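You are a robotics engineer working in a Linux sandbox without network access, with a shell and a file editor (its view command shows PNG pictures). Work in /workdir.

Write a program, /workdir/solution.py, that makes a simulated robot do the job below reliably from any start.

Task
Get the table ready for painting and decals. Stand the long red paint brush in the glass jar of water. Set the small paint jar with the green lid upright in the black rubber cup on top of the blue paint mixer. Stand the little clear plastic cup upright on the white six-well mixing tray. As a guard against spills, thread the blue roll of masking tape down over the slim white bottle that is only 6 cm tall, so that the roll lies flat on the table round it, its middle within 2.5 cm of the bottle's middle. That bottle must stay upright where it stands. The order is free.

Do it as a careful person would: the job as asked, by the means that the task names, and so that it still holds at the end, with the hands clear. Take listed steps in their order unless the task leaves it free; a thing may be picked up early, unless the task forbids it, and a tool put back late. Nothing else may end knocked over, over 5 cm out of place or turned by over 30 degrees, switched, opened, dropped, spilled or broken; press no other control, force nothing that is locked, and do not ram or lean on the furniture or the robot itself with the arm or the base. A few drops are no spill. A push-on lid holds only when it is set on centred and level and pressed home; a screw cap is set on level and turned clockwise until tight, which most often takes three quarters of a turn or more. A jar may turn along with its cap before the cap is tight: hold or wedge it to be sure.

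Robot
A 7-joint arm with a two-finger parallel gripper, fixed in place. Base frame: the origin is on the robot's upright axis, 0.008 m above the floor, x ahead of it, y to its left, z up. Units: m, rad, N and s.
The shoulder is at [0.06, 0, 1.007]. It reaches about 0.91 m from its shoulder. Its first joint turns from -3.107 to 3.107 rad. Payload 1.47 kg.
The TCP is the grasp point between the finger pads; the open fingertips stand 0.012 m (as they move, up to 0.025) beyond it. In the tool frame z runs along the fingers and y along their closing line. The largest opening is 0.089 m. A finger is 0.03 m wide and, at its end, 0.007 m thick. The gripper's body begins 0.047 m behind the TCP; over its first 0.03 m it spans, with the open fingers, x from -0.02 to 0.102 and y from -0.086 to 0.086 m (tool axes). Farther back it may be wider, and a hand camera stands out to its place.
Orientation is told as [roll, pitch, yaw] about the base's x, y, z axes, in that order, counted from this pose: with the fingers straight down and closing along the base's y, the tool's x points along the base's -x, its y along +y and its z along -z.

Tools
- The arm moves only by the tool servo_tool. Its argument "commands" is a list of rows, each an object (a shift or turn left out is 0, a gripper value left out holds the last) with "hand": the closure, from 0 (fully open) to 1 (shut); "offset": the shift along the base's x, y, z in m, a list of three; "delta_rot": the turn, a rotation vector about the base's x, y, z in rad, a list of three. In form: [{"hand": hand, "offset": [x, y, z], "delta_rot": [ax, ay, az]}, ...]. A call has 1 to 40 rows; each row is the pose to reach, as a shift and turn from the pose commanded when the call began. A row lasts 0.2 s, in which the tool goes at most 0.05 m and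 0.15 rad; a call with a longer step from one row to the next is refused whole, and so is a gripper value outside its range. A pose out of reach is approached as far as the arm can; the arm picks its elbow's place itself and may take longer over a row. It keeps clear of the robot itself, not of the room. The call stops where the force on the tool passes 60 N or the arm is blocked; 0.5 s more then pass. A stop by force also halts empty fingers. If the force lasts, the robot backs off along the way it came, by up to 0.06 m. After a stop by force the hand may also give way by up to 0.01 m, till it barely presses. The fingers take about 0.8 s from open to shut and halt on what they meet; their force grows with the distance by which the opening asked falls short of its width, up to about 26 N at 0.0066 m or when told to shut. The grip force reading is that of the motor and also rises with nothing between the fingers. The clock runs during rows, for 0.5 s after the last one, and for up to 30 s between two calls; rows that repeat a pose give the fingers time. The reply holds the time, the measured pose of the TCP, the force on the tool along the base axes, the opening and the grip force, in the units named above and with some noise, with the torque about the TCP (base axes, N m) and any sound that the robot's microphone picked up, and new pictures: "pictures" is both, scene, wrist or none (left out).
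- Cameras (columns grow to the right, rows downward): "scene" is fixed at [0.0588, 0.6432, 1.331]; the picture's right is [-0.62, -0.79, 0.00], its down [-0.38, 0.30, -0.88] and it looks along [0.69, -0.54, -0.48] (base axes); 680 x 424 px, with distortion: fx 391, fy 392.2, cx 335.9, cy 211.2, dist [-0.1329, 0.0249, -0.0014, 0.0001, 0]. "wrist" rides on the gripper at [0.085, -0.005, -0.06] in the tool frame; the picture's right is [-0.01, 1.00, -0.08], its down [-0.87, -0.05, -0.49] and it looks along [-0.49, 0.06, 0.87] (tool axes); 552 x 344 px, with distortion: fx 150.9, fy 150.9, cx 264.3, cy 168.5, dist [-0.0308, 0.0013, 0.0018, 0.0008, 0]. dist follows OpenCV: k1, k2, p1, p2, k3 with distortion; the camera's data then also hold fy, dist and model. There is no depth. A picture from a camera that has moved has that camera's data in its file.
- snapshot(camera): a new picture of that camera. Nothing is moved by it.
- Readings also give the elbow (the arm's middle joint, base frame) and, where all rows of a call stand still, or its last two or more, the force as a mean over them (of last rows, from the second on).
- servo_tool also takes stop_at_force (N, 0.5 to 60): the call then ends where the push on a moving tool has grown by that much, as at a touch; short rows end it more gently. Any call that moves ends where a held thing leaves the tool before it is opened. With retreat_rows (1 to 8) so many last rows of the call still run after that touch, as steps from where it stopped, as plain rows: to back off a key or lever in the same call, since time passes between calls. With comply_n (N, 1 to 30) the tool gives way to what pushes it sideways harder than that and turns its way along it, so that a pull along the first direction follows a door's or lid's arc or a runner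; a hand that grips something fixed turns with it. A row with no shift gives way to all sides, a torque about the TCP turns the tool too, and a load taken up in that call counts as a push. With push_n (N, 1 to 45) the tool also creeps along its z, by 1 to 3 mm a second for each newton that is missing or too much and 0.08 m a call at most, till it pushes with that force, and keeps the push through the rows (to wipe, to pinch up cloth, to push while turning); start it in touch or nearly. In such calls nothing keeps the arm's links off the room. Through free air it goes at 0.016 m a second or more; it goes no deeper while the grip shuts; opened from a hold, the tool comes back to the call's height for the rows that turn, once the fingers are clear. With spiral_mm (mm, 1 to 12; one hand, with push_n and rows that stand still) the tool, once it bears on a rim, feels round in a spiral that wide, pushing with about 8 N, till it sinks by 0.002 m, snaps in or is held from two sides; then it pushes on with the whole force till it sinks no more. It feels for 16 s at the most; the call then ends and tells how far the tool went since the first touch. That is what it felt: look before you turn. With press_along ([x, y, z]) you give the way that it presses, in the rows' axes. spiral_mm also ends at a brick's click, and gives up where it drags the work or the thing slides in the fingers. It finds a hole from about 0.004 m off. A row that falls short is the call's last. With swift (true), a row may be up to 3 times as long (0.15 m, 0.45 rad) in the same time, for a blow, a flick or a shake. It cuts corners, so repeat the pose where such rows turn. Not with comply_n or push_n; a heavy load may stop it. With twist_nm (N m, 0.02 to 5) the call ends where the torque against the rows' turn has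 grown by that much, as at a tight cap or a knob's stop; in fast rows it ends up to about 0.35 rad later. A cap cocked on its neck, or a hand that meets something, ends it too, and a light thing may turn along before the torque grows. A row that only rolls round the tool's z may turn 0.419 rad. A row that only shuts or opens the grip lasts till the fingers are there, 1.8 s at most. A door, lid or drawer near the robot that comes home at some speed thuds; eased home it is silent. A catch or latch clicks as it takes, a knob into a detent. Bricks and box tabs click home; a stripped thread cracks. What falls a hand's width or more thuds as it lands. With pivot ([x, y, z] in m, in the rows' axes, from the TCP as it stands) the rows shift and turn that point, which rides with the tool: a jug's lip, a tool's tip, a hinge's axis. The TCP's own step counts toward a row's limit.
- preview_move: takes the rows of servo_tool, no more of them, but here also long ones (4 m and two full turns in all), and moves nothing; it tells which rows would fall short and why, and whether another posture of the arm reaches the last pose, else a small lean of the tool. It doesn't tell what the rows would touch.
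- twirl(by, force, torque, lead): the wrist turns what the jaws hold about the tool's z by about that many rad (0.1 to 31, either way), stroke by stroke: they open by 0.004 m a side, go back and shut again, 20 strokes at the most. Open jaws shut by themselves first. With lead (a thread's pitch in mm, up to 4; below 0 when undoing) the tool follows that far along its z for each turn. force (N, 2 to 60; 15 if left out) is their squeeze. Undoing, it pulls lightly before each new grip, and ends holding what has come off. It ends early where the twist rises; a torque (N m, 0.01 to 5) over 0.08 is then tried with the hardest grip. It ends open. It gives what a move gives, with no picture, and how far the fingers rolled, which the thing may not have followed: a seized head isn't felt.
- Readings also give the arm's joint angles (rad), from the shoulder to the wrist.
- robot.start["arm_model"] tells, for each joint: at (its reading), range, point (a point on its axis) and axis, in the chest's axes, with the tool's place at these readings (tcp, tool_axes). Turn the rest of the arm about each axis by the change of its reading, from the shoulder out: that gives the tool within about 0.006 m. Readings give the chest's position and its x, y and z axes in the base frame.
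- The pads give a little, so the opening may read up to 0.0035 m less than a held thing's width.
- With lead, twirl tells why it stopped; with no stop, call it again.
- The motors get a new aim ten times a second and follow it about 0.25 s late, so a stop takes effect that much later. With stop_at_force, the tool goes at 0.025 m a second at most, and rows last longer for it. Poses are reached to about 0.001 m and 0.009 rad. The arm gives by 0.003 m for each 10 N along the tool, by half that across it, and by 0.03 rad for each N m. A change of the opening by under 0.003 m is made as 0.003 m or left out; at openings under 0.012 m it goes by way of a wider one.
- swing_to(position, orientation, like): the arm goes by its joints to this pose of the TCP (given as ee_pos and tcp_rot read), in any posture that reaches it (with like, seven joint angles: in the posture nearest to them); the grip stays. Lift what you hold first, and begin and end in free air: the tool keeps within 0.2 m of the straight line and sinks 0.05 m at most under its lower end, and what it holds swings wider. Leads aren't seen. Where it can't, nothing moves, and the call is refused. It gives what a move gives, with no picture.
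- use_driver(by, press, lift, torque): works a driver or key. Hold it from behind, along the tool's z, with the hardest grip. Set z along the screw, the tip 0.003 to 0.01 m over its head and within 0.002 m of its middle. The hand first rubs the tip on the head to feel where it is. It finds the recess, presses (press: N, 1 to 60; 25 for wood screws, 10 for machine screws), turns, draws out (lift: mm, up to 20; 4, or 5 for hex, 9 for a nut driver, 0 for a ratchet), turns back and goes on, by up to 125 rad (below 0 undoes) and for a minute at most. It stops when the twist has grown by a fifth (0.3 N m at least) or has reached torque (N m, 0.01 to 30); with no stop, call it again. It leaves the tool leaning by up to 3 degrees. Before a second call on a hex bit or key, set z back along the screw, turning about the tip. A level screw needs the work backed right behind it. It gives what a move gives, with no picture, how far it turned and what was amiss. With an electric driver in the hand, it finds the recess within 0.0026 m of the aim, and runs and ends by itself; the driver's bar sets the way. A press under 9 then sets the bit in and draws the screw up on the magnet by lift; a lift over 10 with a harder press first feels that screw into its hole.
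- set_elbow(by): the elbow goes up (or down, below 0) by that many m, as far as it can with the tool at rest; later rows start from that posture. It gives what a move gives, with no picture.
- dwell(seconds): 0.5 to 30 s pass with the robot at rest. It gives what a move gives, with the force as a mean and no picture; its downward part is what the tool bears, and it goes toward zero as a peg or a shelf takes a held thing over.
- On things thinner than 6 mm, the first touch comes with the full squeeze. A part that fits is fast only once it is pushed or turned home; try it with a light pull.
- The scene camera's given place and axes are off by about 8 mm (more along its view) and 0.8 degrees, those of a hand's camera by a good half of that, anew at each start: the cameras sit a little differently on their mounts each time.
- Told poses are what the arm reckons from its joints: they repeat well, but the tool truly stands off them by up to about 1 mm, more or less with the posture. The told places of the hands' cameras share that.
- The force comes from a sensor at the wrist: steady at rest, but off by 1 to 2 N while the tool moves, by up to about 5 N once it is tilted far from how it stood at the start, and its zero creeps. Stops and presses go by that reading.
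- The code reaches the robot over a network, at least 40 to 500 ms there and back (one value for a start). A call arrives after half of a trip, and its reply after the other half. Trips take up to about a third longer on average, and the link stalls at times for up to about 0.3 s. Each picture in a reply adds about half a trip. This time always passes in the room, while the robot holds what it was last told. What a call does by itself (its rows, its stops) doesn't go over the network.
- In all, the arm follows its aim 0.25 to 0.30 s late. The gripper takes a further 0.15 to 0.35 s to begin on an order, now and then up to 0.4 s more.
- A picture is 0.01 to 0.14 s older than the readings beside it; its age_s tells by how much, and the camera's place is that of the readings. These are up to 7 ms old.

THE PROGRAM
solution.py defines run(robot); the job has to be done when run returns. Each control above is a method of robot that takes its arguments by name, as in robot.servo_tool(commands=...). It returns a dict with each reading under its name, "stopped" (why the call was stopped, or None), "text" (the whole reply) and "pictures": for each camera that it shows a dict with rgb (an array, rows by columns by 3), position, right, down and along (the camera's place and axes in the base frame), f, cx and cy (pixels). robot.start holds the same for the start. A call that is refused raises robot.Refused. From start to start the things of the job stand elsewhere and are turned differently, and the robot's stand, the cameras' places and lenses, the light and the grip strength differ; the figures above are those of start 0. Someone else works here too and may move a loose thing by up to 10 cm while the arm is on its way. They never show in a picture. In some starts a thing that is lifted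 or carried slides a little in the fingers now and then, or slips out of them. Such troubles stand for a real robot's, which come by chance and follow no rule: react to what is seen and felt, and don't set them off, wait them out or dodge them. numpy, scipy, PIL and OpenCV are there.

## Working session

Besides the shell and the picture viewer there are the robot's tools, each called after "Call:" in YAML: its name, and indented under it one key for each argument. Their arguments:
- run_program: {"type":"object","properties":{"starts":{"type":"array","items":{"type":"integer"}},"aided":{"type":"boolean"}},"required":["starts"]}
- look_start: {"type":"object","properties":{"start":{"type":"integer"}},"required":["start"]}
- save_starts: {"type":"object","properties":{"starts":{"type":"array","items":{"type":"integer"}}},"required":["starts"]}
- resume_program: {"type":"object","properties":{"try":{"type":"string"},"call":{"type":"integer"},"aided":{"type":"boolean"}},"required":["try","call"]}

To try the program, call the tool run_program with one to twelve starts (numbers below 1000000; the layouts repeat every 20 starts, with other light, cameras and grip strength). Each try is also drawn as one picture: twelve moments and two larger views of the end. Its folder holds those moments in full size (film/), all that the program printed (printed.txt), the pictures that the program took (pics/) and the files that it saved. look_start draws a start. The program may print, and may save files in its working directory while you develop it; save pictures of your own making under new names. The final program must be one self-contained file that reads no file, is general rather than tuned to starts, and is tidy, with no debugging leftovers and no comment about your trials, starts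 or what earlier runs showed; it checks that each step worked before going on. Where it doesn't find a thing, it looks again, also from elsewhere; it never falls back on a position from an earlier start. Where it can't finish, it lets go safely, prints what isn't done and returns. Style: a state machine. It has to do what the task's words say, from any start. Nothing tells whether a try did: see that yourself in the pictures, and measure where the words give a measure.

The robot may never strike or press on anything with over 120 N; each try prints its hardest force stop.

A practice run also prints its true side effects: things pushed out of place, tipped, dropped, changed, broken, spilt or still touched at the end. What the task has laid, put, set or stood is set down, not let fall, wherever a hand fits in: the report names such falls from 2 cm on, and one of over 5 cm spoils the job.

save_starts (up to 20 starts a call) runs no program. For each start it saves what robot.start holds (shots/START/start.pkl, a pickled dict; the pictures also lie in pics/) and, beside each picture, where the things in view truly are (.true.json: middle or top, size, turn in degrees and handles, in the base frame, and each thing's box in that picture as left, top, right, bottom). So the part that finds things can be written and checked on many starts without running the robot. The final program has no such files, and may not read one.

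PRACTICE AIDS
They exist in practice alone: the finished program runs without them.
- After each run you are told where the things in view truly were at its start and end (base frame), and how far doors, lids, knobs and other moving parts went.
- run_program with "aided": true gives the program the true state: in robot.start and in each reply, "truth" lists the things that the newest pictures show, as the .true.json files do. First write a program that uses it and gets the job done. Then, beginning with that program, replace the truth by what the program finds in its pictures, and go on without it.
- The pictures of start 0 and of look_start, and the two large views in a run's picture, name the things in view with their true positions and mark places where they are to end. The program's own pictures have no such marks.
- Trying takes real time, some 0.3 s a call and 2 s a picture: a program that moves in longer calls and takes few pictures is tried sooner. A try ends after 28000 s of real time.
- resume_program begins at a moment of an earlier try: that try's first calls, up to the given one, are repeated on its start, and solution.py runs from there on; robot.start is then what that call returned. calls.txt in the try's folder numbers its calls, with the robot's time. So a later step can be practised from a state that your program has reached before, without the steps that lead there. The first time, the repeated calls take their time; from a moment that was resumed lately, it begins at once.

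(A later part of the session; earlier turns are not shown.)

```bash
cd /workdir/dev && ls && cat mk.sh && cat p_head.py p_geo.py p_cam.py p_photo.py
```

```text
aided.py
build.py
cal.pkl
common.py
ed.py
harness.py
lamp0.py
mk.sh
motion.py
moves.py
p_arm.py
p_cam.py
p_geo.py
p_head.py
p_job.py
p_photo.py
p_room.py
p_see.py
seg.py
slides.py
sol.py
t_b.py
t_c.py
t_cal.py
t_e.py
t_fing.py
t_fit.py
t_geo.py
t_l.py
t_m.py
t_ov.py
t_s.py
t_x.py
cd /workdir/dev; python build.py; if [ "$1" = final ]; then cp sol.py ../solution.py; else cat sol.py harness.py > ../solution.py; fi; cd ..; python -c "import solution"; wc -l dev/sol.py
from collections import deque
from functools import cached_property, lru_cache
from itertools import combinations, pairwise, product
from operator import attrgetter, itemgetter
from typing import NamedTuple

import cv2
import numpy as np
from scipy import ndimage, optimize
from scipy.spatial import cKDTree
from scipy.spatial.transform import Rotation

# ---------------------------------------------------------------- geometry

UP = np.array([0.0, 0.0, 1.0])
SHOULDER = np.array([0.06, 0.0, 1.007])
TOOL_AT_ZERO = np.diag([-1.0, 1.0, -1.0])
CAMERA_AHEAD = np.diag([1.0, -1.0, -1.0])
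FULL_OPENING = 0.089


def turn(vector):
    return Rotation.from_rotvec(vector).as_matrix()


def turn_between(old, new):
    return Rotation.from_matrix(new @ old.T).as_rotvec()


def length(vector):
    return np.linalg.norm(vector, axis=-1)


def unit(vector):
    return vector / np.maximum(length(vector), 1e-9)[..., None]


def turn_onto(old, new):
    """The least turn that takes one unit vector onto another."""
    axis = np.cross(old, new)
    return unit(axis) * np.arctan2(length(axis), old @ new)


def level(angle):
    """The horizontal unit vector(s) at this angle from the base's x."""
    return np.stack([np.cos(angle), np.sin(angle), np.zeros_like(angle)], axis=-1)


def angle_of(vector):
    return np.arctan2(vector[1], vector[0])


def wrap(angle):
    return (angle + np.pi) % (2 * np.pi) - np.pi


def apart(a, b):
    """Horizontal distance."""
    return length((np.asarray(a) - b)[..., :2])


def azimuth(point):
    return angle_of(point - SHOULDER)


def at_height(point, z):
    return np.array([point[0], point[1], z])


def attitude(heading, lean=0.0):
    """Tool axes with the camera's side toward heading and the fingers tipped that way by lean."""
    return turn(UP * heading) @ turn([0, -lean, 0]) @ CAMERA_AHEAD


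def tip_length(opening):
    """How far the fingertips stand beyond the TCP; the fingers swing on 55 mm links."""
    return np.sqrt(0.055 ** 2 - (0.0355 - (FULL_OPENING - opening) / 2) ** 2) - 0.030


def hand_parts(opening):
    """The hand as tapered blocks in the tool frame: two faces (x0, x1, y0, y1, z) for each."""
    half, tip = opening / 2, tip_length(opening)
    parts = []
    for side in (1, -1):
        faces = [(-0.015, 0.015, side * inner, side * outer, z) for inner, outer, z in (
            (half, half + 0.007, tip), (half, half + 0.013, tip - 0.036),
            (half, half + 0.036, tip - 0.058), (0.01, 0.052 + 0.75 * half, -0.065))]
        parts += zip(faces, faces[1:])
    return parts + [
        ((-0.022, 0.022, -0.04, 0.04, -0.044), (-0.04, 0.04, -0.045, 0.045, -0.15)),
        ((0.07, 0.108, -0.022, 0.022, -0.05), (0.05, 0.115, -0.022, 0.022, -0.09)),
        ((-0.065, -0.04, -0.025, 0.025, -0.085), (-0.065, -0.04, -0.025, 0.025, -0.135)),
        ((-0.04, 0.04, -0.04, 0.04, -0.15), (-0.04, 0.04, -0.04, 0.04, -0.29))]


def block_points(faces, step):
    """Points all over the surface of a tapered block."""
    first, last = np.array(faces)
    counts = [int(np.ceil(span / step)) + 1 for span in (
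        max(abs(f[1] - f[0]) for f in faces), max(abs(f[3] - f[2]) for f in faces), abs(last[4] - first[4]))]
    u, v, w = (g.ravel() for g in np.meshgrid(*[np.linspace(0, 1, n) for n in counts]))
    x0, x1, y0, y1, z = (first + np.outer(w, last - first)).T
    points = np.c_[x0 + u * (x1 - x0), y0 + v * (y1 - y0), z]
    return points[(u % 1 == 0) | (v % 1 == 0) | (w % 1 == 0)]


@lru_cache(maxsize=None)
def hand_points(millimetres):
    return np.vstack([block_points(faces, 0.012) for faces in hand_parts(millimetres / 1000)])


class Pose(NamedTuple):
    """A pose of the tool."""

    tcp: np.ndarray
    axes: np.ndarray

    @property
    def heading(self):
        return angle_of(np.cross(UP, self.axes[:, 1]))

    def shifted(self, shift):
        return Pose(self.tcp + shift, self.axes)

    def hand(self, opening):
        return self.tcp + hand_points(round(1000 * opening)) @ self.axes.T


def tool_pose(reply):
    return Pose(np.array(reply["ee_pos"]), Rotation.from_euler("xyz", reply["tcp_rot"]).as_matrix() @ TOOL_AT_ZERO)


# ---------------------------------------------------------------- pictures

ANY = (-9.0, 9.0, 1.0)
# Ranges (low, high, softness) of brightness, blue-against-red and greenness; see View.tones.
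COLOURS = {
    "bare": ((-0.5, 9.0, 0.15), (-0.06, 0.04, 0.04), (-0.03, 0.03, 0.03)),
    "green": ((-9.0, -0.3, 0.2), (-0.4, 0.0, 0.1), (0.09, 9.0, 0.05)),
    "white": ((-0.55, 9.0, 0.2), (0.04, 0.14, 0.03), (-0.04, 0.025, 0.02)),
    "frosted": ((-0.45, 0.04, 0.1), (0.035, 0.14, 0.025), (-0.04, 0.015, 0.02)),
    "cream": ((-0.7, 0.15, 0.2), (-0.16, -0.02, 0.03), (-0.02, 0.035, 0.02)),
    "teal": ((-0.8, -0.03, 0.1), (0.035, 0.15, 0.03), (0.01, 0.06, 0.025)),
    "black": ((-9.0, -0.85, 0.3), (-0.1, 0.16, 0.1), (-0.06, 0.05, 0.05)),
    "slate": ((-1.2, -0.2, 0.2), (0.22, 0.42, 0.08), (-0.07, 0.03, 0.04)),
    "blue": ((-1.5, -0.2, 0.3), (0.52, 9.0, 0.12), ANY),
    "red": (ANY, (-9.0, -0.14, 0.12), (-9.0, -0.08, 0.065))}


def blur(image, sigma):
    return cv2.GaussianBlur(image, (0, 0), sigma)


def ramp(value, zero, one):
    return np.clip((value - zero) / (one - zero), 0, 1)


def sample(image, pixels):
    """Bilinear samples at an array of pixel places of any shape; 0 outside the image."""
    flat = pixels.reshape(-1, 2).astype(np.float32)
    padded = np.pad(flat, ((0, -len(flat) % 1024), (0, 0))).reshape(-1, 1024, 2)
    values = cv2.remap(image, padded, None, cv2.INTER_LINEAR).reshape((-1,) + image.shape[2:])
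    return values[:len(flat)].reshape(pixels.shape[:-1] + image.shape[2:])


class View:
    """One picture of the wrist camera. mount corrects the camera's told place: a shift and a turn."""

    def __init__(self, reply, mount):
        picture = reply["pictures"]["wrist"]
        self.rgb = np.ascontiguousarray(picture["rgb"], dtype=np.uint8)
        self.focal = np.array([picture["f"], picture.get("fy", picture["f"])])
        self.centre = np.array([picture["cx"], picture["cy"]])
        self.distortion = np.array(picture.get("dist", np.zeros(5)), dtype=float)
        axes = Rotation.from_matrix(np.c_[picture["right"], picture["down"], picture["along"]]).as_matrix()
        self.told = np.array(picture["position"], dtype=float), axes
        self.tcp, self.tool = tool_pose(reply)
        self.opening, self.colours = reply["width"], {}
        self.set_mount(mount)

    def set_mount(self, mount):
        position, axes = self.told
        self.eye, self.axes = position + axes @ mount[:3], axes @ turn(mount[3:])

    def project(self, points):
        local = (points - self.eye) @ self.axes
        depth = np.maximum(local[..., 2], 1e-4)
        x, y = local[..., 0] / depth, local[..., 1] / depth
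        k1, k2, p1, p2, k3 = self.distortion
        limit = 1.6 * np.sum((self.centre / self.focal) ** 2)
        shrink = np.sqrt(limit / np.maximum(x * x + y * y, limit))
        x, y = x * shrink, y * shrink
        r2 = x * x + y * y
        gain = (1 + r2 * (k1 + r2 * (k2 + r2 * k3))) / np.maximum(shrink, 0.2)
        bent = np.stack([x * gain + 2 * p1 * x * y + p2 * (r2 + 2 * x * x),
                         y * gain + 2 * p2 * x * y + p1 * (r2 + 2 * y * y)], axis=-1)
        return bent * self.focal + self.centre

    def sights(self, pixels):
        """Unit lines of sight in the camera's own axes."""
        bent = ((np.asarray(pixels, dtype=float) - self.centre) / self.focal).reshape(-1, 1, 2)
        flat = cv2.undistortPointsIter(bent, np.eye(3), self.distortion, None, None, (cv2.TERM_CRITERIA_COUNT, 30, 0))
        return unit(np.c_[flat.reshape(-1, 2), np.ones(len(flat))])

    def on_level(self, pixels, z):
        """Where the lines of sight meet the horizontal plane at height z."""
        rays = self.sights(pixels) @ self.axes.T
        return self.eye + rays * ((z - self.eye[2]) / np.minimum(rays[:, 2], -1e-3))[:, None]

    @cached_property
    def unhidden(self):
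        """1 where the picture shows the room, 0 on the robot's own hand."""
        mask = np.ones(self.rgb.shape[:2], np.uint8)
        for faces in hand_parts(self.opening)[:7]:
            pixels = self.project(block_points(faces, 0.02) @ self.tool.T + self.tcp)
            cv2.fillConvexPoly(mask, cv2.convexHull(np.int32(np.round(pixels))), 0)
        return cv2.erode(mask, np.ones((7, 7), np.uint8), borderValue=0).astype(np.float32)

#PHOTO

# ---------------------------------------------------------------- calibration

def finger_outline(opening):
    """Points on the outline of one fingertip (tool frame), with the ways along it and out of it."""
    half, tip, run = opening / 2, tip_length(opening), np.linspace(0, 1, 8)[:, None]
    edges = (((0.015, half + 0.0066, tip - 0.005), (0.015, half + 0.0066, tip - 0.013), (0, 1, 0)),
             ((0.015, half + 0.003, tip - 0.0012), (0.015, half + 0.005, tip - 0.0012), (0, 0, 1)),
             ((0.010, half, tip), (-0.010, half, tip), (0, -1, 0)),
             ((-0.0155, half, tip - 0.006), (-0.0155, half, tip - 0.026), (0, -1, 0)))
    points = np.vstack([np.array(a) + run * np.subtract(b, a) for a, b, _ in edges])
    along = np.repeat([unit(np.subtract(b, a)) for a, b, _ in edges], len(run), axis=0)
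    return points, along, np.repeat([outward for _, _, outward in edges], len(run), axis=0)


def finger_edges(views):
    """Outline points of both fingertips, where the pictures show them, and the outline's normals there."""
    view = views[0]
    grey = blur(np.max([other.rgb.mean(axis=2) for other in views], axis=0).astype(np.float32), 0.7)
    shifts = np.mgrid[-24:25, -24:25].reshape(2, -1).T * view.focal[0] / 160
    steps = np.linspace(-3, 3, 61)
    found = []
    for side in (1, -1):
        points, along, outward = (part * (1, side, 1) for part in finger_outline(view.opening))
        pixels, ahead, outside = (view.project((points + 0.001 * way) @ view.tool.T + view.tcp)
                                  for way in (0, along, outward))
        normals = unit(ahead - pixels)[:, ::-1] * (1, -1)
        normals *= np.sign(np.sum(normals * (outside - pixels), axis=1))[:, None]

        def rise(places):
            return sample(grey, places + normals) - sample(grey, places - normals)

        pixels = pixels + shifts[np.argmax(np.sqrt(np.maximum(rise(pixels + shifts[:, None]), 0)).sum(axis=1))]
        profile = rise(pixels + steps[:, None, None] * normals)
        weight = np.maximum(profile - 0.7 * profile.max(axis=0), 1e-6)
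        clear = profile.max(axis=0) > 12
        found.append((points[clear], (pixels + normals * (steps @ weight / weight.sum(axis=0))[:, None])[clear],
                      normals[clear]))
    return [np.concatenate(part) for part in zip(*found)]


def landmarks(view):
    """Corner-like spots of a picture, found after redrawing it as if seen straight from above."""
    size, scale = 900, 300.0
    across = (np.arange(size) - size / 2) / scale
    ground = np.stack([*np.meshgrid(across, across), -np.ones((size, size))], axis=-1)
    pixels = view.project(view.eye + ground)
    grey = np.log(cv2.cvtColor(view.rgb, cv2.COLOR_RGB2GRAY) + np.float32(20))
    plan = np.uint8(np.clip(sample(128 + 170 * (grey - blur(grey, 12)), pixels), 0, 255))
    mask = cv2.erode(np.uint8(sample(view.unhidden, pixels) > 0.99), np.ones((13, 13), np.uint8))
    keys, descriptors = cv2.SIFT_create(1500, contrastThreshold=0.02).detectAndCompute(plan, mask)
    if len(keys) < 10:
        return None
    return view.sights(sample(np.float32(pixels), np.array([key.pt for key in keys]))), descriptors


def triangulate(first, second, sights_first, sights_second):
    """Points seen in both views, and by what angle their two lines of sight miss each other."""
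    a, b, base = sights_first @ first.axes.T, sights_second @ second.axes.T, second.eye - first.eye
    normal = np.cross(a, b)
    square = np.maximum(np.sum(normal ** 2, axis=1), 1e-9)
    along_a, along_b = (np.sum(np.cross(base, ray) * normal, axis=1) / square for ray in (b, a))
    points = (first.eye + a * along_a[:, None] + second.eye + b * along_b[:, None]) / 2
    return points, normal @ base / np.hypot(length(np.cross(base, a)), length(np.cross(base, b)))


def tamed(errors):
    """Errors rescaled so that outliers count for little in a sum of squares."""
    return np.sign(errors) * np.sqrt(np.log1p(errors ** 2))


def calibrate(views):
    """The camera mount's error and the table's height from spots seen in several views, or None."""
    marked = [(view, marks) for view in views if (marks := landmarks(view))]
    pairs = []
    for (first, (sights_a, keys_a)), (second, (sights_b, keys_b)) in combinations(marked, 2):
        matches = np.array([(best.queryIdx, best.trainIdx) for best, rival in cv2.BFMatcher().knnMatch(keys_a, keys_b, k=2)
                            if best.distance < 0.75 * rival.distance])
        if len(matches) < 8 or length(first.eye - second.eye) < 0.05:
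            continue
        sights_a, sights_b = sights_a[matches[:, 0]], sights_b[matches[:, 1]]
        points, miss = triangulate(first, second, sights_a, sights_b)
        good = (np.abs(miss) < 0.035) & (length(points - first.eye) < 0.7) & (points[:, 2] < first.eye[2] - 0.08)
        if good.sum() >= 8:
            pairs.append((first, second, sights_a[good], sights_b[good]))
    count = sum(len(pair[2]) for pair in pairs)
    outline, seen, normals = finger_edges(views)
    if count < 30 or len(outline) < 48:
        return None
    outline = outline @ views[0].tool.T + views[0].tcp

    def misfit(mount):
        for view in views:
            view.set_mount(mount)
        misses = np.concatenate([triangulate(*pair)[1] for pair in pairs])
        gaps = np.sum((views[0].project(outline) - seen) * normals, axis=1)
        return np.r_[tamed(misses / 0.002) * np.sqrt(60 / count), tamed(gaps / 0.5), mount[:3] / 0.004, mount[3:] / 0.006]

    mount = optimize.least_squares(misfit, np.zeros(6), x_scale=0.005).x
    misfit(mount)
    points, miss = (np.concatenate(part) for part in zip(*[triangulate(*pair) for pair in pairs]))
    heights = points[np.abs(miss) < 0.003, 2]
    table = np.median(heights)
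    for band in (0.02, 0.008, 0.004):
        table = np.median(heights[np.abs(heights - table) <= band])
    return mount, table


    @cached_property
    def tones(self):
        """Logarithmic brightness, blue-against-red and greenness, each relative to the bare table."""
        red, green, blue = np.log(blur(self.rgb.astype(np.float32), 0.7) + 8).transpose(2, 0, 1)
        tones = np.dstack([(red + green + blue) / 3, blue - red, green - (red + blue) / 2])
        rows, columns = np.nonzero(self.unhidden[::6, ::6])
        downward = (self.sights(6 * np.c_[columns, rows]) @ self.axes[2]) < -0.5
        picks = tones[::6, ::6][rows[downward], columns[downward]]
        tones -= np.median(picks[picks[:, 0] > np.percentile(picks[:, 0], 90) - 0.35], axis=0)
        coarse, mask = (cv2.resize(image, None, fx=0.25, fy=0.25, interpolation=cv2.INTER_AREA)
                        for image in (tones, self.unhidden))
        drift = 0.0
        for tolerance in (0.05, 0.03, 0.02):
            weight = mask * np.exp(-np.sum(((coarse - drift) / np.float32([0.4, tolerance, tolerance])) ** 2, axis=2))
            drift = blur(coarse * weight[..., None], 10) / (blur(weight, 10)[..., None] + 0.02)
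        tones -= cv2.resize(drift, tones.shape[1::-1])
        return tones

    @cached_property
    def edges(self):
        """Edge direction as a doubled angle, with the mask: blurred, levelled to at most 1, and with sharp peaks."""
        tones = np.dstack([self.tones[..., 0], 1.5 * blur(self.tones[..., 1:], 0.8)])
        dx, dy = (cv2.Scharr(tones, -1, *order, scale=1 / 32) for order in ((1, 0), (0, 1)))
        power = np.sum(dx * dx + dy * dy, axis=2)
        doubled = np.dstack([np.sum(dx * dx - dy * dy, axis=2), np.sum(2 * dx * dy, axis=2)])
        grain = np.percentile(power[tones[..., 0] > -0.3], 35)
        floor = (4 * grain + 0.006 ** 2) * np.exp(-2 * np.minimum(tones[..., 0], 0))
        levelled, sharp = (doubled / ((power + floor) ** exponent)[..., None] for exponent in (1.0, 0.7))
        return [np.dstack([field * self.unhidden[..., None], self.unhidden]) for field in (blur(levelled, 1.5), levelled, sharp)]

    def colour(self, name):
        """How well each pixel fits a colour (or does not, if the name begins with "not"), with the mask."""
        if name not in self.colours:
            fit = 1.0
            for tone, (low, high, softness) in zip(cv2.split(self.tones), COLOURS[name.removeprefix("not ")]):
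                fit = fit * ramp(tone, low - softness, low) * ramp(tone, high + softness, high)
            self.colours[name] = np.dstack([self.unhidden * (1 - fit if name.startswith("not ") else fit), self.unhidden])
        return self.colours[name]
```

```bash
cd /workdir/dev && cat p_see.py p_room.py p_arm.py
```

```text
# ---------------------------------------------------------------- what the things look like

STANDING, LYING = 0.0, np.pi / 2


def ring(radius, height, count=12):
    return radius * level(np.arange(count) * 2 * np.pi / count) + height * UP


def rectangle(x, y, half_x, half_y, height, step):
    """Points along the straight parts of a level rectangle, and the short strokes through them."""
    strokes = []
    for along, across, span, offset in ((0, 1, half_x, half_y), (1, 0, half_y, half_x)):
        for shift, side in product(np.linspace(-0.75, 0.75, max(2, round(2 * span / step))), (-1, 1)):
            point = np.array([x, y, height]) + np.eye(3)[along] * span * shift + np.eye(3)[across] * offset * side
            strokes.append((point, np.eye(3)[along] * step))
    return strokes


class Shape:
    """A thing's edges and colours, in its own frame: origin at the middle of its foot, z up.

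    rims: (radius, height, face) circles; the far half is hidden unless the eye is on that face's side
    (1 above, -1 below, 0 never hidden). walls: (radius, height, radius, height) cones, seen by their
    outline. strokes: fixed edges. paints, and details that depend on the yaw: (colour, share, points),
    where that share of the points has to show the colour for a full match.
    size: (radius, height) of the room it takes, drawn out to a rounded box by flats. rests: the pitches
    at which it may rest. enough: the least match that counts as seeing it.
    """

    def __init__(self, name, size, paints, details=(), rims=(), walls=(), strokes=(), scales=(1.0,), yaws=(0.0,),
                 flats=(0.0, 0.0), rests=(STANDING,), enough=0.4):
        self.name, (self.radius, self.height), self.paints, self.all_paints = name, size, paints, details or paints
        self.rims, self.walls, self.scales, self.yaws, self.enough = rims, walls, scales, yaws, enough
        self.strokes, self.flats, self.rests = np.array(strokes).reshape(-1, 2, 3), flats, rests

    def outline(self, eyes):
        """For each eye: edge points, and strokes along the edge that are zero where it is hidden."""
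        points, strokes = ([np.broadcast_to(self.strokes[:, k], (len(eyes), len(self.strokes), 3))] for k in (0, 1))
        for radius, height, face in self.rims:
            count = 20 if radius < 0.03 else 28
            circle = np.broadcast_to(ring(radius, height, count), (len(eyes), count, 3))
            near = np.sum((eyes[:, None, :2] - circle[..., :2]) * circle[..., :2], axis=2) > 0
            shown = near | (face == 0) | (face * (eyes[:, 2:] - (self.height if face > 0 else 0)) > 0)
            points.append(circle)
            strokes.append(np.cross(UP, circle[0]) * (2 * np.pi / count) * shown[..., None])
        for low_radius, low, high_radius, high in self.walls:
            slope, run = (high_radius - low_radius) / (high - low), np.linspace(0.1, 0.9, 5)[:, None]
            cosine = (low_radius + slope * (eyes[:, 2] - low)) / np.maximum(length(eyes[:, :2]), 1e-6)
            for side in (-1, 1):
                outward = level(angle_of(eyes.T) + side * np.arccos(np.clip(cosine, -1, 1)))[:, None]
                line = (high - low) * (slope * outward + UP)
                points.append(low_radius * outward + low * UP + run * line)
                strokes.append(np.ones_like(run) * line / len(run) * (np.abs(cosine) < 1)[:, None, None])
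        return np.concatenate(points, axis=1), np.concatenate(strokes, axis=1)


def along_axis(first, last, count):
    return np.outer(np.linspace(first, last, count), UP)


WELLS = [(x, y) for x in (-0.036, 0.0, 0.036) for y in (-0.018, 0.018)]
TAPE_HOLE = 0.0375
MIXER_SEAT = 0.083

JAR = Shape("paint jar", (0.0185, 0.044), [("green", 0.6, np.vstack([ring(0.012, 0.040), ring(0.005, 0.040, 4)]))],
            rims=[(0.018, 0.0428, 1), (0.0168, 0.001, -1)], walls=[(0.017, 0.002, 0.017, 0.027), (0.0185, 0.032, 0.0185, 0.043)],
            rests=(STANDING, LYING), enough=0.45)
CUP = Shape("plastic cup", (0.02, 0.037), [("frosted", 0.7, np.vstack([ring(0.008, 0.012, 8), ring(0.011, 0.028)]))],
            rims=[(0.0196, 0.0366, 0), (0.0135, 0.0005, 0)], walls=[(0.0137, 0.0, 0.019, 0.037)],
            rests=(STANDING, LYING), enough=0.45)
BOTTLE = Shape("white bottle", (0.014, 0.062), [("white", 0.8, ring(0.006, 0.06, 8)), ("cream", 0.3, ring(0.011, 0.034))],
               rims=[(0.011, 0.0615, 1), (0.014, 0.0, -1)], walls=[(0.014, 0.002, 0.014, 0.04), (0.011, 0.05, 0.011, 0.061)],
               enough=0.3)
GLASS = Shape("glass jar", (0.032, 0.082), [("teal", 0.7, np.vstack([ring(0.02, 0.04), ring(0.01, 0.02, 6)]))],
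              rims=[(0.0315, 0.003, -1), (0.029, 0.046, 0)], walls=[(0.032, 0.004, 0.032, 0.066)])
MIXER = Shape("paint mixer", (0.023, 0.092), [("slate", 0.6, ring(0.045, 0.058, 16)), ("black", 0.7, ring(0.017, 0.086))],
              rims=[(0.0224, 0.089, 1), (0.034, 0.058, -1)])
TAPE = Shape("masking tape", (0.055, 0.0245), [("blue", 0.9, ring(0.048, 0.0245, 20)), ("not blue", 0.9, ring(0.033, 0.0245))],
             rims=[(0.055, 0.0235, 1), (0.0405, 0.024, 1), (0.055, 0.0, -1)], scales=(1.0, 0.94, 1.06))
TRAY = Shape("mixing tray", (0.005, 0.01),
             [("white", 0.5, ring(0.032, 0.01)), ("not white", 0.9, ring(0.08, 0.0, 16))],
             [("white", 0.8, np.array(rectangle(0, 0, 0.054, 0.036, 0.01, 0.03))[:, 0]),
              ("not white", 0.85, np.array(rectangle(0, 0, 0.068, 0.05, 0.005, 0.03))[:, 0])],
             strokes=rectangle(0, 0, 0.058, 0.04, 0.009, 0.02) + [s for x, y in WELLS for s in rectangle(x, y, 0.0142, 0.0142, 0.01, 0.02)],
             yaws=np.arange(18) * np.pi / 18, flats=(0.053, 0.035), enough=0.25)
LAMP = Shape("lamp", (0.085, 0.025), [("white", 0.9, ring(0.068, 0.02, 20)), ("not white", 0.8, ring(0.1, 0.01, 20))],
             rims=[(0.083, 0.016, 1)], enough=0.45)
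SHADE = Shape("lamp shade", (0.09, 0.18), [])
HOUSING = Shape("mixer housing", (0.01, 0.062), [], strokes=rectangle(0, 0, 0.052, 0.057, 0.055, 0.015), flats=(0.045, 0.05))
BRUSH = Shape("paint brush", (0.003, 0.168),
              [("red", 1.0, along_axis(0.083, 0.085, 2))],
              [("red", 1.0, along_axis(0.002, 0.130, 40)),
               ("not red", 1.0, np.vstack([along_axis(0.135, 0.150, 8), along_axis(-0.02, -0.003, 8)])),
               ("not red", 1.0, np.vstack([ring(0.011, z, 4)[1::2] for z in (0.02, 0.06, 0.1, 0.12)]))],
              walls=[(0.0014, 0.0, 0.0026, 0.06), (0.0026, 0.06, 0.003, 0.1), (0.003, 0.1, 0.0025, 0.132), (0.0022, 0.132, 0.0018, 0.164)],
              rests=(LYING,), enough=0.35)


# ---------------------------------------------------------------- finding things
# A pose is seven numbers: the thing's middle, its yaw, pitch and roll, and its scale.

def pose_axes(poses):
    return Rotation.from_euler("ZYX", poses[..., 3:6]).as_matrix()


def pose_along(middle, axis, yaw=0.0, scale=1.0):
    x, y, z = axis @ turn(UP * yaw)
    return np.array([*middle, yaw, np.arctan2(x, z), -np.arctan2(y, np.hypot(x, z)), scale])


class Thing:
    def __init__(self, shape, pose, score=0.0):
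        self.shape, self.pose, self.score = shape, np.array(pose, dtype=float), score
        self.middle, self.axes, self.scale = self.pose[:3], pose_axes(self.pose), self.pose[6]
        self.radius, self.height, self.axis = shape.radius * self.scale, shape.height * self.scale, self.axes[:, 2]
        self.foot, self.top = (self.middle + side * self.axis * self.height / 2 for side in (-1, 1))
        self.tilt = np.arccos(np.clip(self.axis[2], -1, 1))
        self.seen = score >= shape.enough

    def gap_to(self, points):
        """The least distance of the points from the thing; below 0 inside it."""
        local = np.abs((points - self.middle) @ self.axes)
        out = np.stack([length(np.maximum(local[:, :2] - self.shape.flats, 0)) - self.radius, local[:, 2] - self.height / 2])
        return np.min(np.hypot(*np.maximum(out, 0)) + np.minimum(out.max(axis=0), 0))

    def hull(self):
        return self.foot + np.vstack([ring(self.radius, z) for z in np.linspace(0, self.height, 7)]) @ self.axes.T

    def carried(self, old, new):
        """The same round thing after riding with the tool from one pose to another."""
        rotation = new.axes @ old.axes.T
        middle = new.tcp + rotation @ (self.middle - old.tcp)
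        return Thing(self.shape, pose_along(middle, rotation @ self.axis, new.heading, self.scale))


def place(shape, poses, axes, points):
    return poses[:, None, :3] + (points - UP * shape.height / 2) @ (axes.transpose(0, 2, 1) * poses[:, 6, None, None])


def colour_match(shape, views, poses, paints, most=1.0):
    """From 0 to 1 for each pose: are the thing's colours seen where they should be?"""
    axes, result = pose_axes(poses), 1.0
    for colour, share, points in paints:
        points, agreeing, seen = place(shape, poses, axes, points), 0.0, 0.0
        for view in views:
            sums = sample(view.colour(colour), view.project(points)).mean(axis=1)
            weight = (0.3 / length(poses[:, :3] - view.eye)) ** 2
            agreeing, seen = agreeing + weight * sums[:, 0], seen + weight * sums[:, 1]
        result = result * np.minimum(agreeing / np.maximum(seen, 0.15) / share, most)
    return result


def edge_match(shape, views, poses, sharpness):
    """For each pose: how much of the thing's outline lies on edges that run the same way."""
    axes, agreeing, seen, longest = pose_axes(poses), 0.0, 0.0, 0.0
    for view in views:
        eyes = np.einsum("ni,nij->nj", view.eye - poses[:, :3], axes) / poses[:, 6:] + UP * shape.height / 2
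        points, strokes = shape.outline(eyes)
        starts, ends = (view.project(place(shape, poses, axes, points + side * strokes / 2)) for side in (-1, 1))
        (dx, dy), span = np.moveaxis(ends - starts, 2, 0), length(ends - starts) + 1e-6
        cosine, sine, shown = np.moveaxis(sample(view.edges[sharpness], (starts + ends) / 2), 2, 0)
        agreeing = agreeing + np.maximum((cosine * (dy * dy - dx * dx) - sine * 2 * dx * dy) / span, -0.3 * span).sum(axis=1)
        seen = seen + (shown * span).sum(axis=1)
        longest = np.maximum(longest, np.median(span, axis=1) * span.shape[1] * (shown.max(axis=1) > 0))
    return np.maximum(agreeing, 0) / np.maximum(seen, 0.4 * longest + 1)


def match(shape, views, poses, sharpness=1):
    return colour_match(shape, views, poses, shape.all_paints) * edge_match(shape, views, poses, sharpness)


def best_of(poses, scores, count):
    return poses[np.argsort(-scores, kind="stable")[:count]]


def polish(shape, views, poses, spread):
    """The best pose near these, by rounds of ever smaller random changes."""
    random = np.random.default_rng(0)
    for step, sharpness in enumerate((0, 0, 0, 1, 1, 1, 2, 2, 2, 2)):
        changes = random.normal(size=(100 * np.count_nonzero(spread), 7)) * spread * 0.72 ** step
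        poses = np.vstack([poses, poses[random.integers(len(poses), size=len(changes))] + changes])
        poses = best_of(poses, match(shape, views, poses, sharpness), 12)
    return Thing(shape, poses[0], match(shape, views, poses[:1])[0])


def search(shape, views, spot, reach, pitch=STANDING):
    """The best pose of a thing that rests at the height of spot, within reach of it."""
    step, lying = min(0.004, shape.radius), pitch == LYING
    cells = np.mgrid[-reach:reach:step, -reach:reach:step, 0:1].reshape(3, -1).T
    cells = cells[length(cells) < reach] + spot + UP * (shape.radius if lying else shape.height / 2)
    colour, _, points = shape.paints[0]
    probes = cells if lying else cells + points[0] - UP * shape.height / 2
    nearby = sum(sample(blur(view.colour(colour)[..., 0], 20), view.project(probes)) for view in views)
    likely = nearby >= min(0.005 * (reach > 0.2), nearby.max())
    poses = np.c_[cells, np.tile([0, pitch, 0, 1], (len(cells), 1))][likely]
    yaws = np.arange(0, 2 * np.pi, 0.008 / shape.height) if lying else shape.yaws
    variants = np.array([[0, 0, 0, yaw, 0, 0, scale - 1] for yaw, scale in product(yaws, shape.scales)])
    poses = best_of(poses, colour_match(shape, views, poses, shape.paints, 9) + 0.01 * nearby[likely], 30000 // len(variants))
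    poses = (poses[:, None] + variants).reshape(-1, 7)
    poses = best_of(poses, colour_match(shape, views, poses, shape.all_paints, 9), 4000)
    poses = best_of(poses, match(shape, views, poses, 0), 30)
    return polish(shape, views, poses, [step, step, 0, (len(yaws) > 1) * 4 / len(yaws), 0, 0, (len(shape.scales) > 1) * 0.03])


# ---------------------------------------------------------------- the room

def lamp_shade(lamp, views):
    """The shade hangs at a fixed place beside the lamp's base, whose turn is told by its dark switch."""
    yaws = np.arange(0, 2 * np.pi, 0.02)
    spots = lamp.foot + 0.02 * UP + level(yaws)[:, None] * np.linspace(0.047, 0.063, 5)[:, None]
    darkness = sum(sample(view.unhidden * cv2.morphologyEx(view.tones[..., 0], cv2.MORPH_BLACKHAT, np.ones((11, 11))),
                          view.project(spots)).mean(axis=1) for view in views)
    return Thing(SHADE, pose_along(lamp.foot + 0.21 * level(yaws[darkness.argmax()] - 1.07) + 0.385 * UP, UP))


def mixer_housing(mixer, views):
    poses = np.array([[*(mixer.foot + UP * HOUSING.height / 2), yaw, 0, 0, 1] for yaw in np.arange(0, np.pi, 0.04)])
    return Thing(HOUSING, poses[edge_match(HOUSING, views, poses, 0).argmax()])


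class Room:
    """What is known of the table: its height, the things on it and the newest pictures of it."""

    def __init__(self):
        self.mount, self.table, self.things, self.views = np.zeros(6), None, {}, deque(maxlen=4)

    def spot(self, shape, views, near, reach):
        """Look for a thing on the table in these pictures, and note it if it is there."""
        thing = max((search(shape, views, at_height(near, self.table), reach, pitch) for pitch in shape.rests),
                    key=lambda found: found.score * (1 - 0.05 * found.tilt))
        if not thing.seen:
            return None
        self.things[shape] = thing
        if shape is LAMP:
            self.things[SHADE] = lamp_shade(thing, views)
        if shape is MIXER:
            self.things[HOUSING] = mixer_housing(thing, views)
        return thing

    def gap(self, points, apart_from=()):
        return min((thing.gap_to(points) for shape, thing in self.things.items() if shape not in apart_from), default=1.0)

    def clutter(self, pose, opening):
        """The share of the fingers' room that no recent picture shows to be free."""
        points = np.vstack([pose.hand(opening), pose.hand(min(opening + 0.016, FULL_OPENING))])
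        points = points[points[:, 2] < points[:, 2].min() + 0.02]
        return 1 - np.max([sample(view.colour("bare"), view.project(points))[:, 0] for view in self.views], axis=0).mean()

    def awkwardness(self, pose, opening, apart_from=()):
        """A cost, roughly in metres, for a pose that is crowded, in the table or hard to reach."""
        points = pose.hand(opening)
        gap = self.gap(points, apart_from)
        blocked = max(0.002 - gap, self.table - 0.002 - points[:, 2].min(), 0) + strain(pose)
        return max(0.02 - gap, 0) + 10 * blocked


# ---------------------------------------------------------------- the arm

ROW_TIME = 0.2


class Trouble(Exception):
    """A step did not work."""


def chart(pose):
    """Six numbers for a pose: its place, and its lean and spin against the arm's plane.

    Going straight in these numbers never winds the wrist past its stop.
    """
    local = turn(-UP * azimuth(pose.tcp)) @ pose.axes @ CAMERA_AHEAD
    lean = turn_onto(UP, local[:, 2])
    return np.r_[pose.tcp, lean[:2], angle_of(turn(-lean) @ local[:, 0])]


def unchart(numbers):
    lean, spin = turn([*numbers[3:5], 0]), turn(UP * numbers[5])
    return Pose(numbers[:3], turn(UP * azimuth(numbers[:3])) @ lean @ spin @ CAMERA_AHEAD)


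def path_through(poses, shift_step, turn_step):
    """Closely spaced poses from the first (left out) through the others."""
    path = []
    for start, end in pairwise(map(chart, poses)):
        probes = [unchart(numbers).axes for numbers in np.linspace(start, end, 9)]
        angle = 8 * max(length(turn_between(*pair)) for pair in pairwise(probes))
        count = int(max(length(end[:3] - start[:3]) / shift_step, angle / turn_step)) + 1
        path += map(unchart, np.linspace(start, end, count + 1)[1:])
    return path


def strain(pose):
    """By how much a pose would stretch, fold or wind the arm too far; 0 where it is easy to reach."""
    fingers, outward = pose.axes[:, 2], level(azimuth(pose.tcp))
    wrist = pose.tcp - 0.247 * fingers - 0.076 * unit(outward - fingers * (outward @ fingers))
    extent = length(wrist - SHOULDER)
    return max(0.22 - extent, extent - 0.632, 0) + 0.02 * max(abs(chart(pose)[5]) - 2.6, 0)


def outward_pose(angle, radius, z, lean):
    return Pose(at_height(SHOULDER + radius * level(angle), z), attitude(angle, lean))


def rest_pose(angle):
    """Drawn in, high over the table and looking down."""
    return outward_pose(angle, 0.38, SHOULDER[2] - 0.01, 0.35)


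class Arm:
    def __init__(self, robot):
        self.robot = robot
        self.read(robot.start)

    def read(self, reply):
        self.pose, self.opening, self.joints = tool_pose(reply), reply["width"], reply["joint angles"]
        return reply

    def servo(self, rows, opening=None, **options):
        if opening is not None:
            rows = [dict(row, hand=float(np.clip(1 - opening / FULL_OPENING, 0, 1))) for row in rows]
        return self.read(self.robot.servo_tool(commands=rows, **options))

    def follow(self, poses, speed, **options):
        """Go through the poses; returns why the robot stopped on the way, if it did."""
        path = path_through([self.pose, *poses], speed * ROW_TIME, 0.65 * ROW_TIME)
        for first in range(0, len(path), 20):
            part = path[first:first + 20]
            rows = [{"offset": (pose.tcp - self.pose.tcp).tolist(),
                     "delta_rot": turn_between(self.pose.axes, pose.axes).tolist()} for pose in part]
            if stopped := self.servo(rows, **options)["stopped"]:
                return stopped
            if length(part[-1].tcp - self.pose.tcp) > 0.006 or length(turn_between(self.pose.axes, part[-1].axes)) > 0.06:
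                return "the arm fell short"
        return None

    def move(self, *poses, speed=0.18, opening=None):
        if stopped := self.follow(poses, speed, opening=opening):
            raise Trouble(stopped)

    def feel(self, *poses, force, speed):
        """Go slowly through the poses until something is touched; tells whether it was."""
        stopped = self.follow(poses, speed, stop_at_force=force)
        if stopped and "force" not in stopped:
            raise Trouble(stopped)
        return bool(stopped)

    def grip(self, opening):
        self.servo([{}] * 5, opening)

    def picture(self):
        return self.servo([{"offset": [0.0, 0.0, 0.0]}], pictures="wrist")

    def straighten(self):
        """Swing to the rest pose with the elbow straight above the arm's line."""
        angle = azimuth(self.pose.tcp)
        tcp, axes = rest_pose(angle)
        self.read(self.robot.swing_to(
            position=tcp.tolist(), orientation=Rotation.from_matrix(axes @ TOOL_AT_ZERO).as_euler("xyz").tolist(),
            like=[float(angle), -0.5, 0.0, 2.5, 0.0, 0.8, 0.0]))
```

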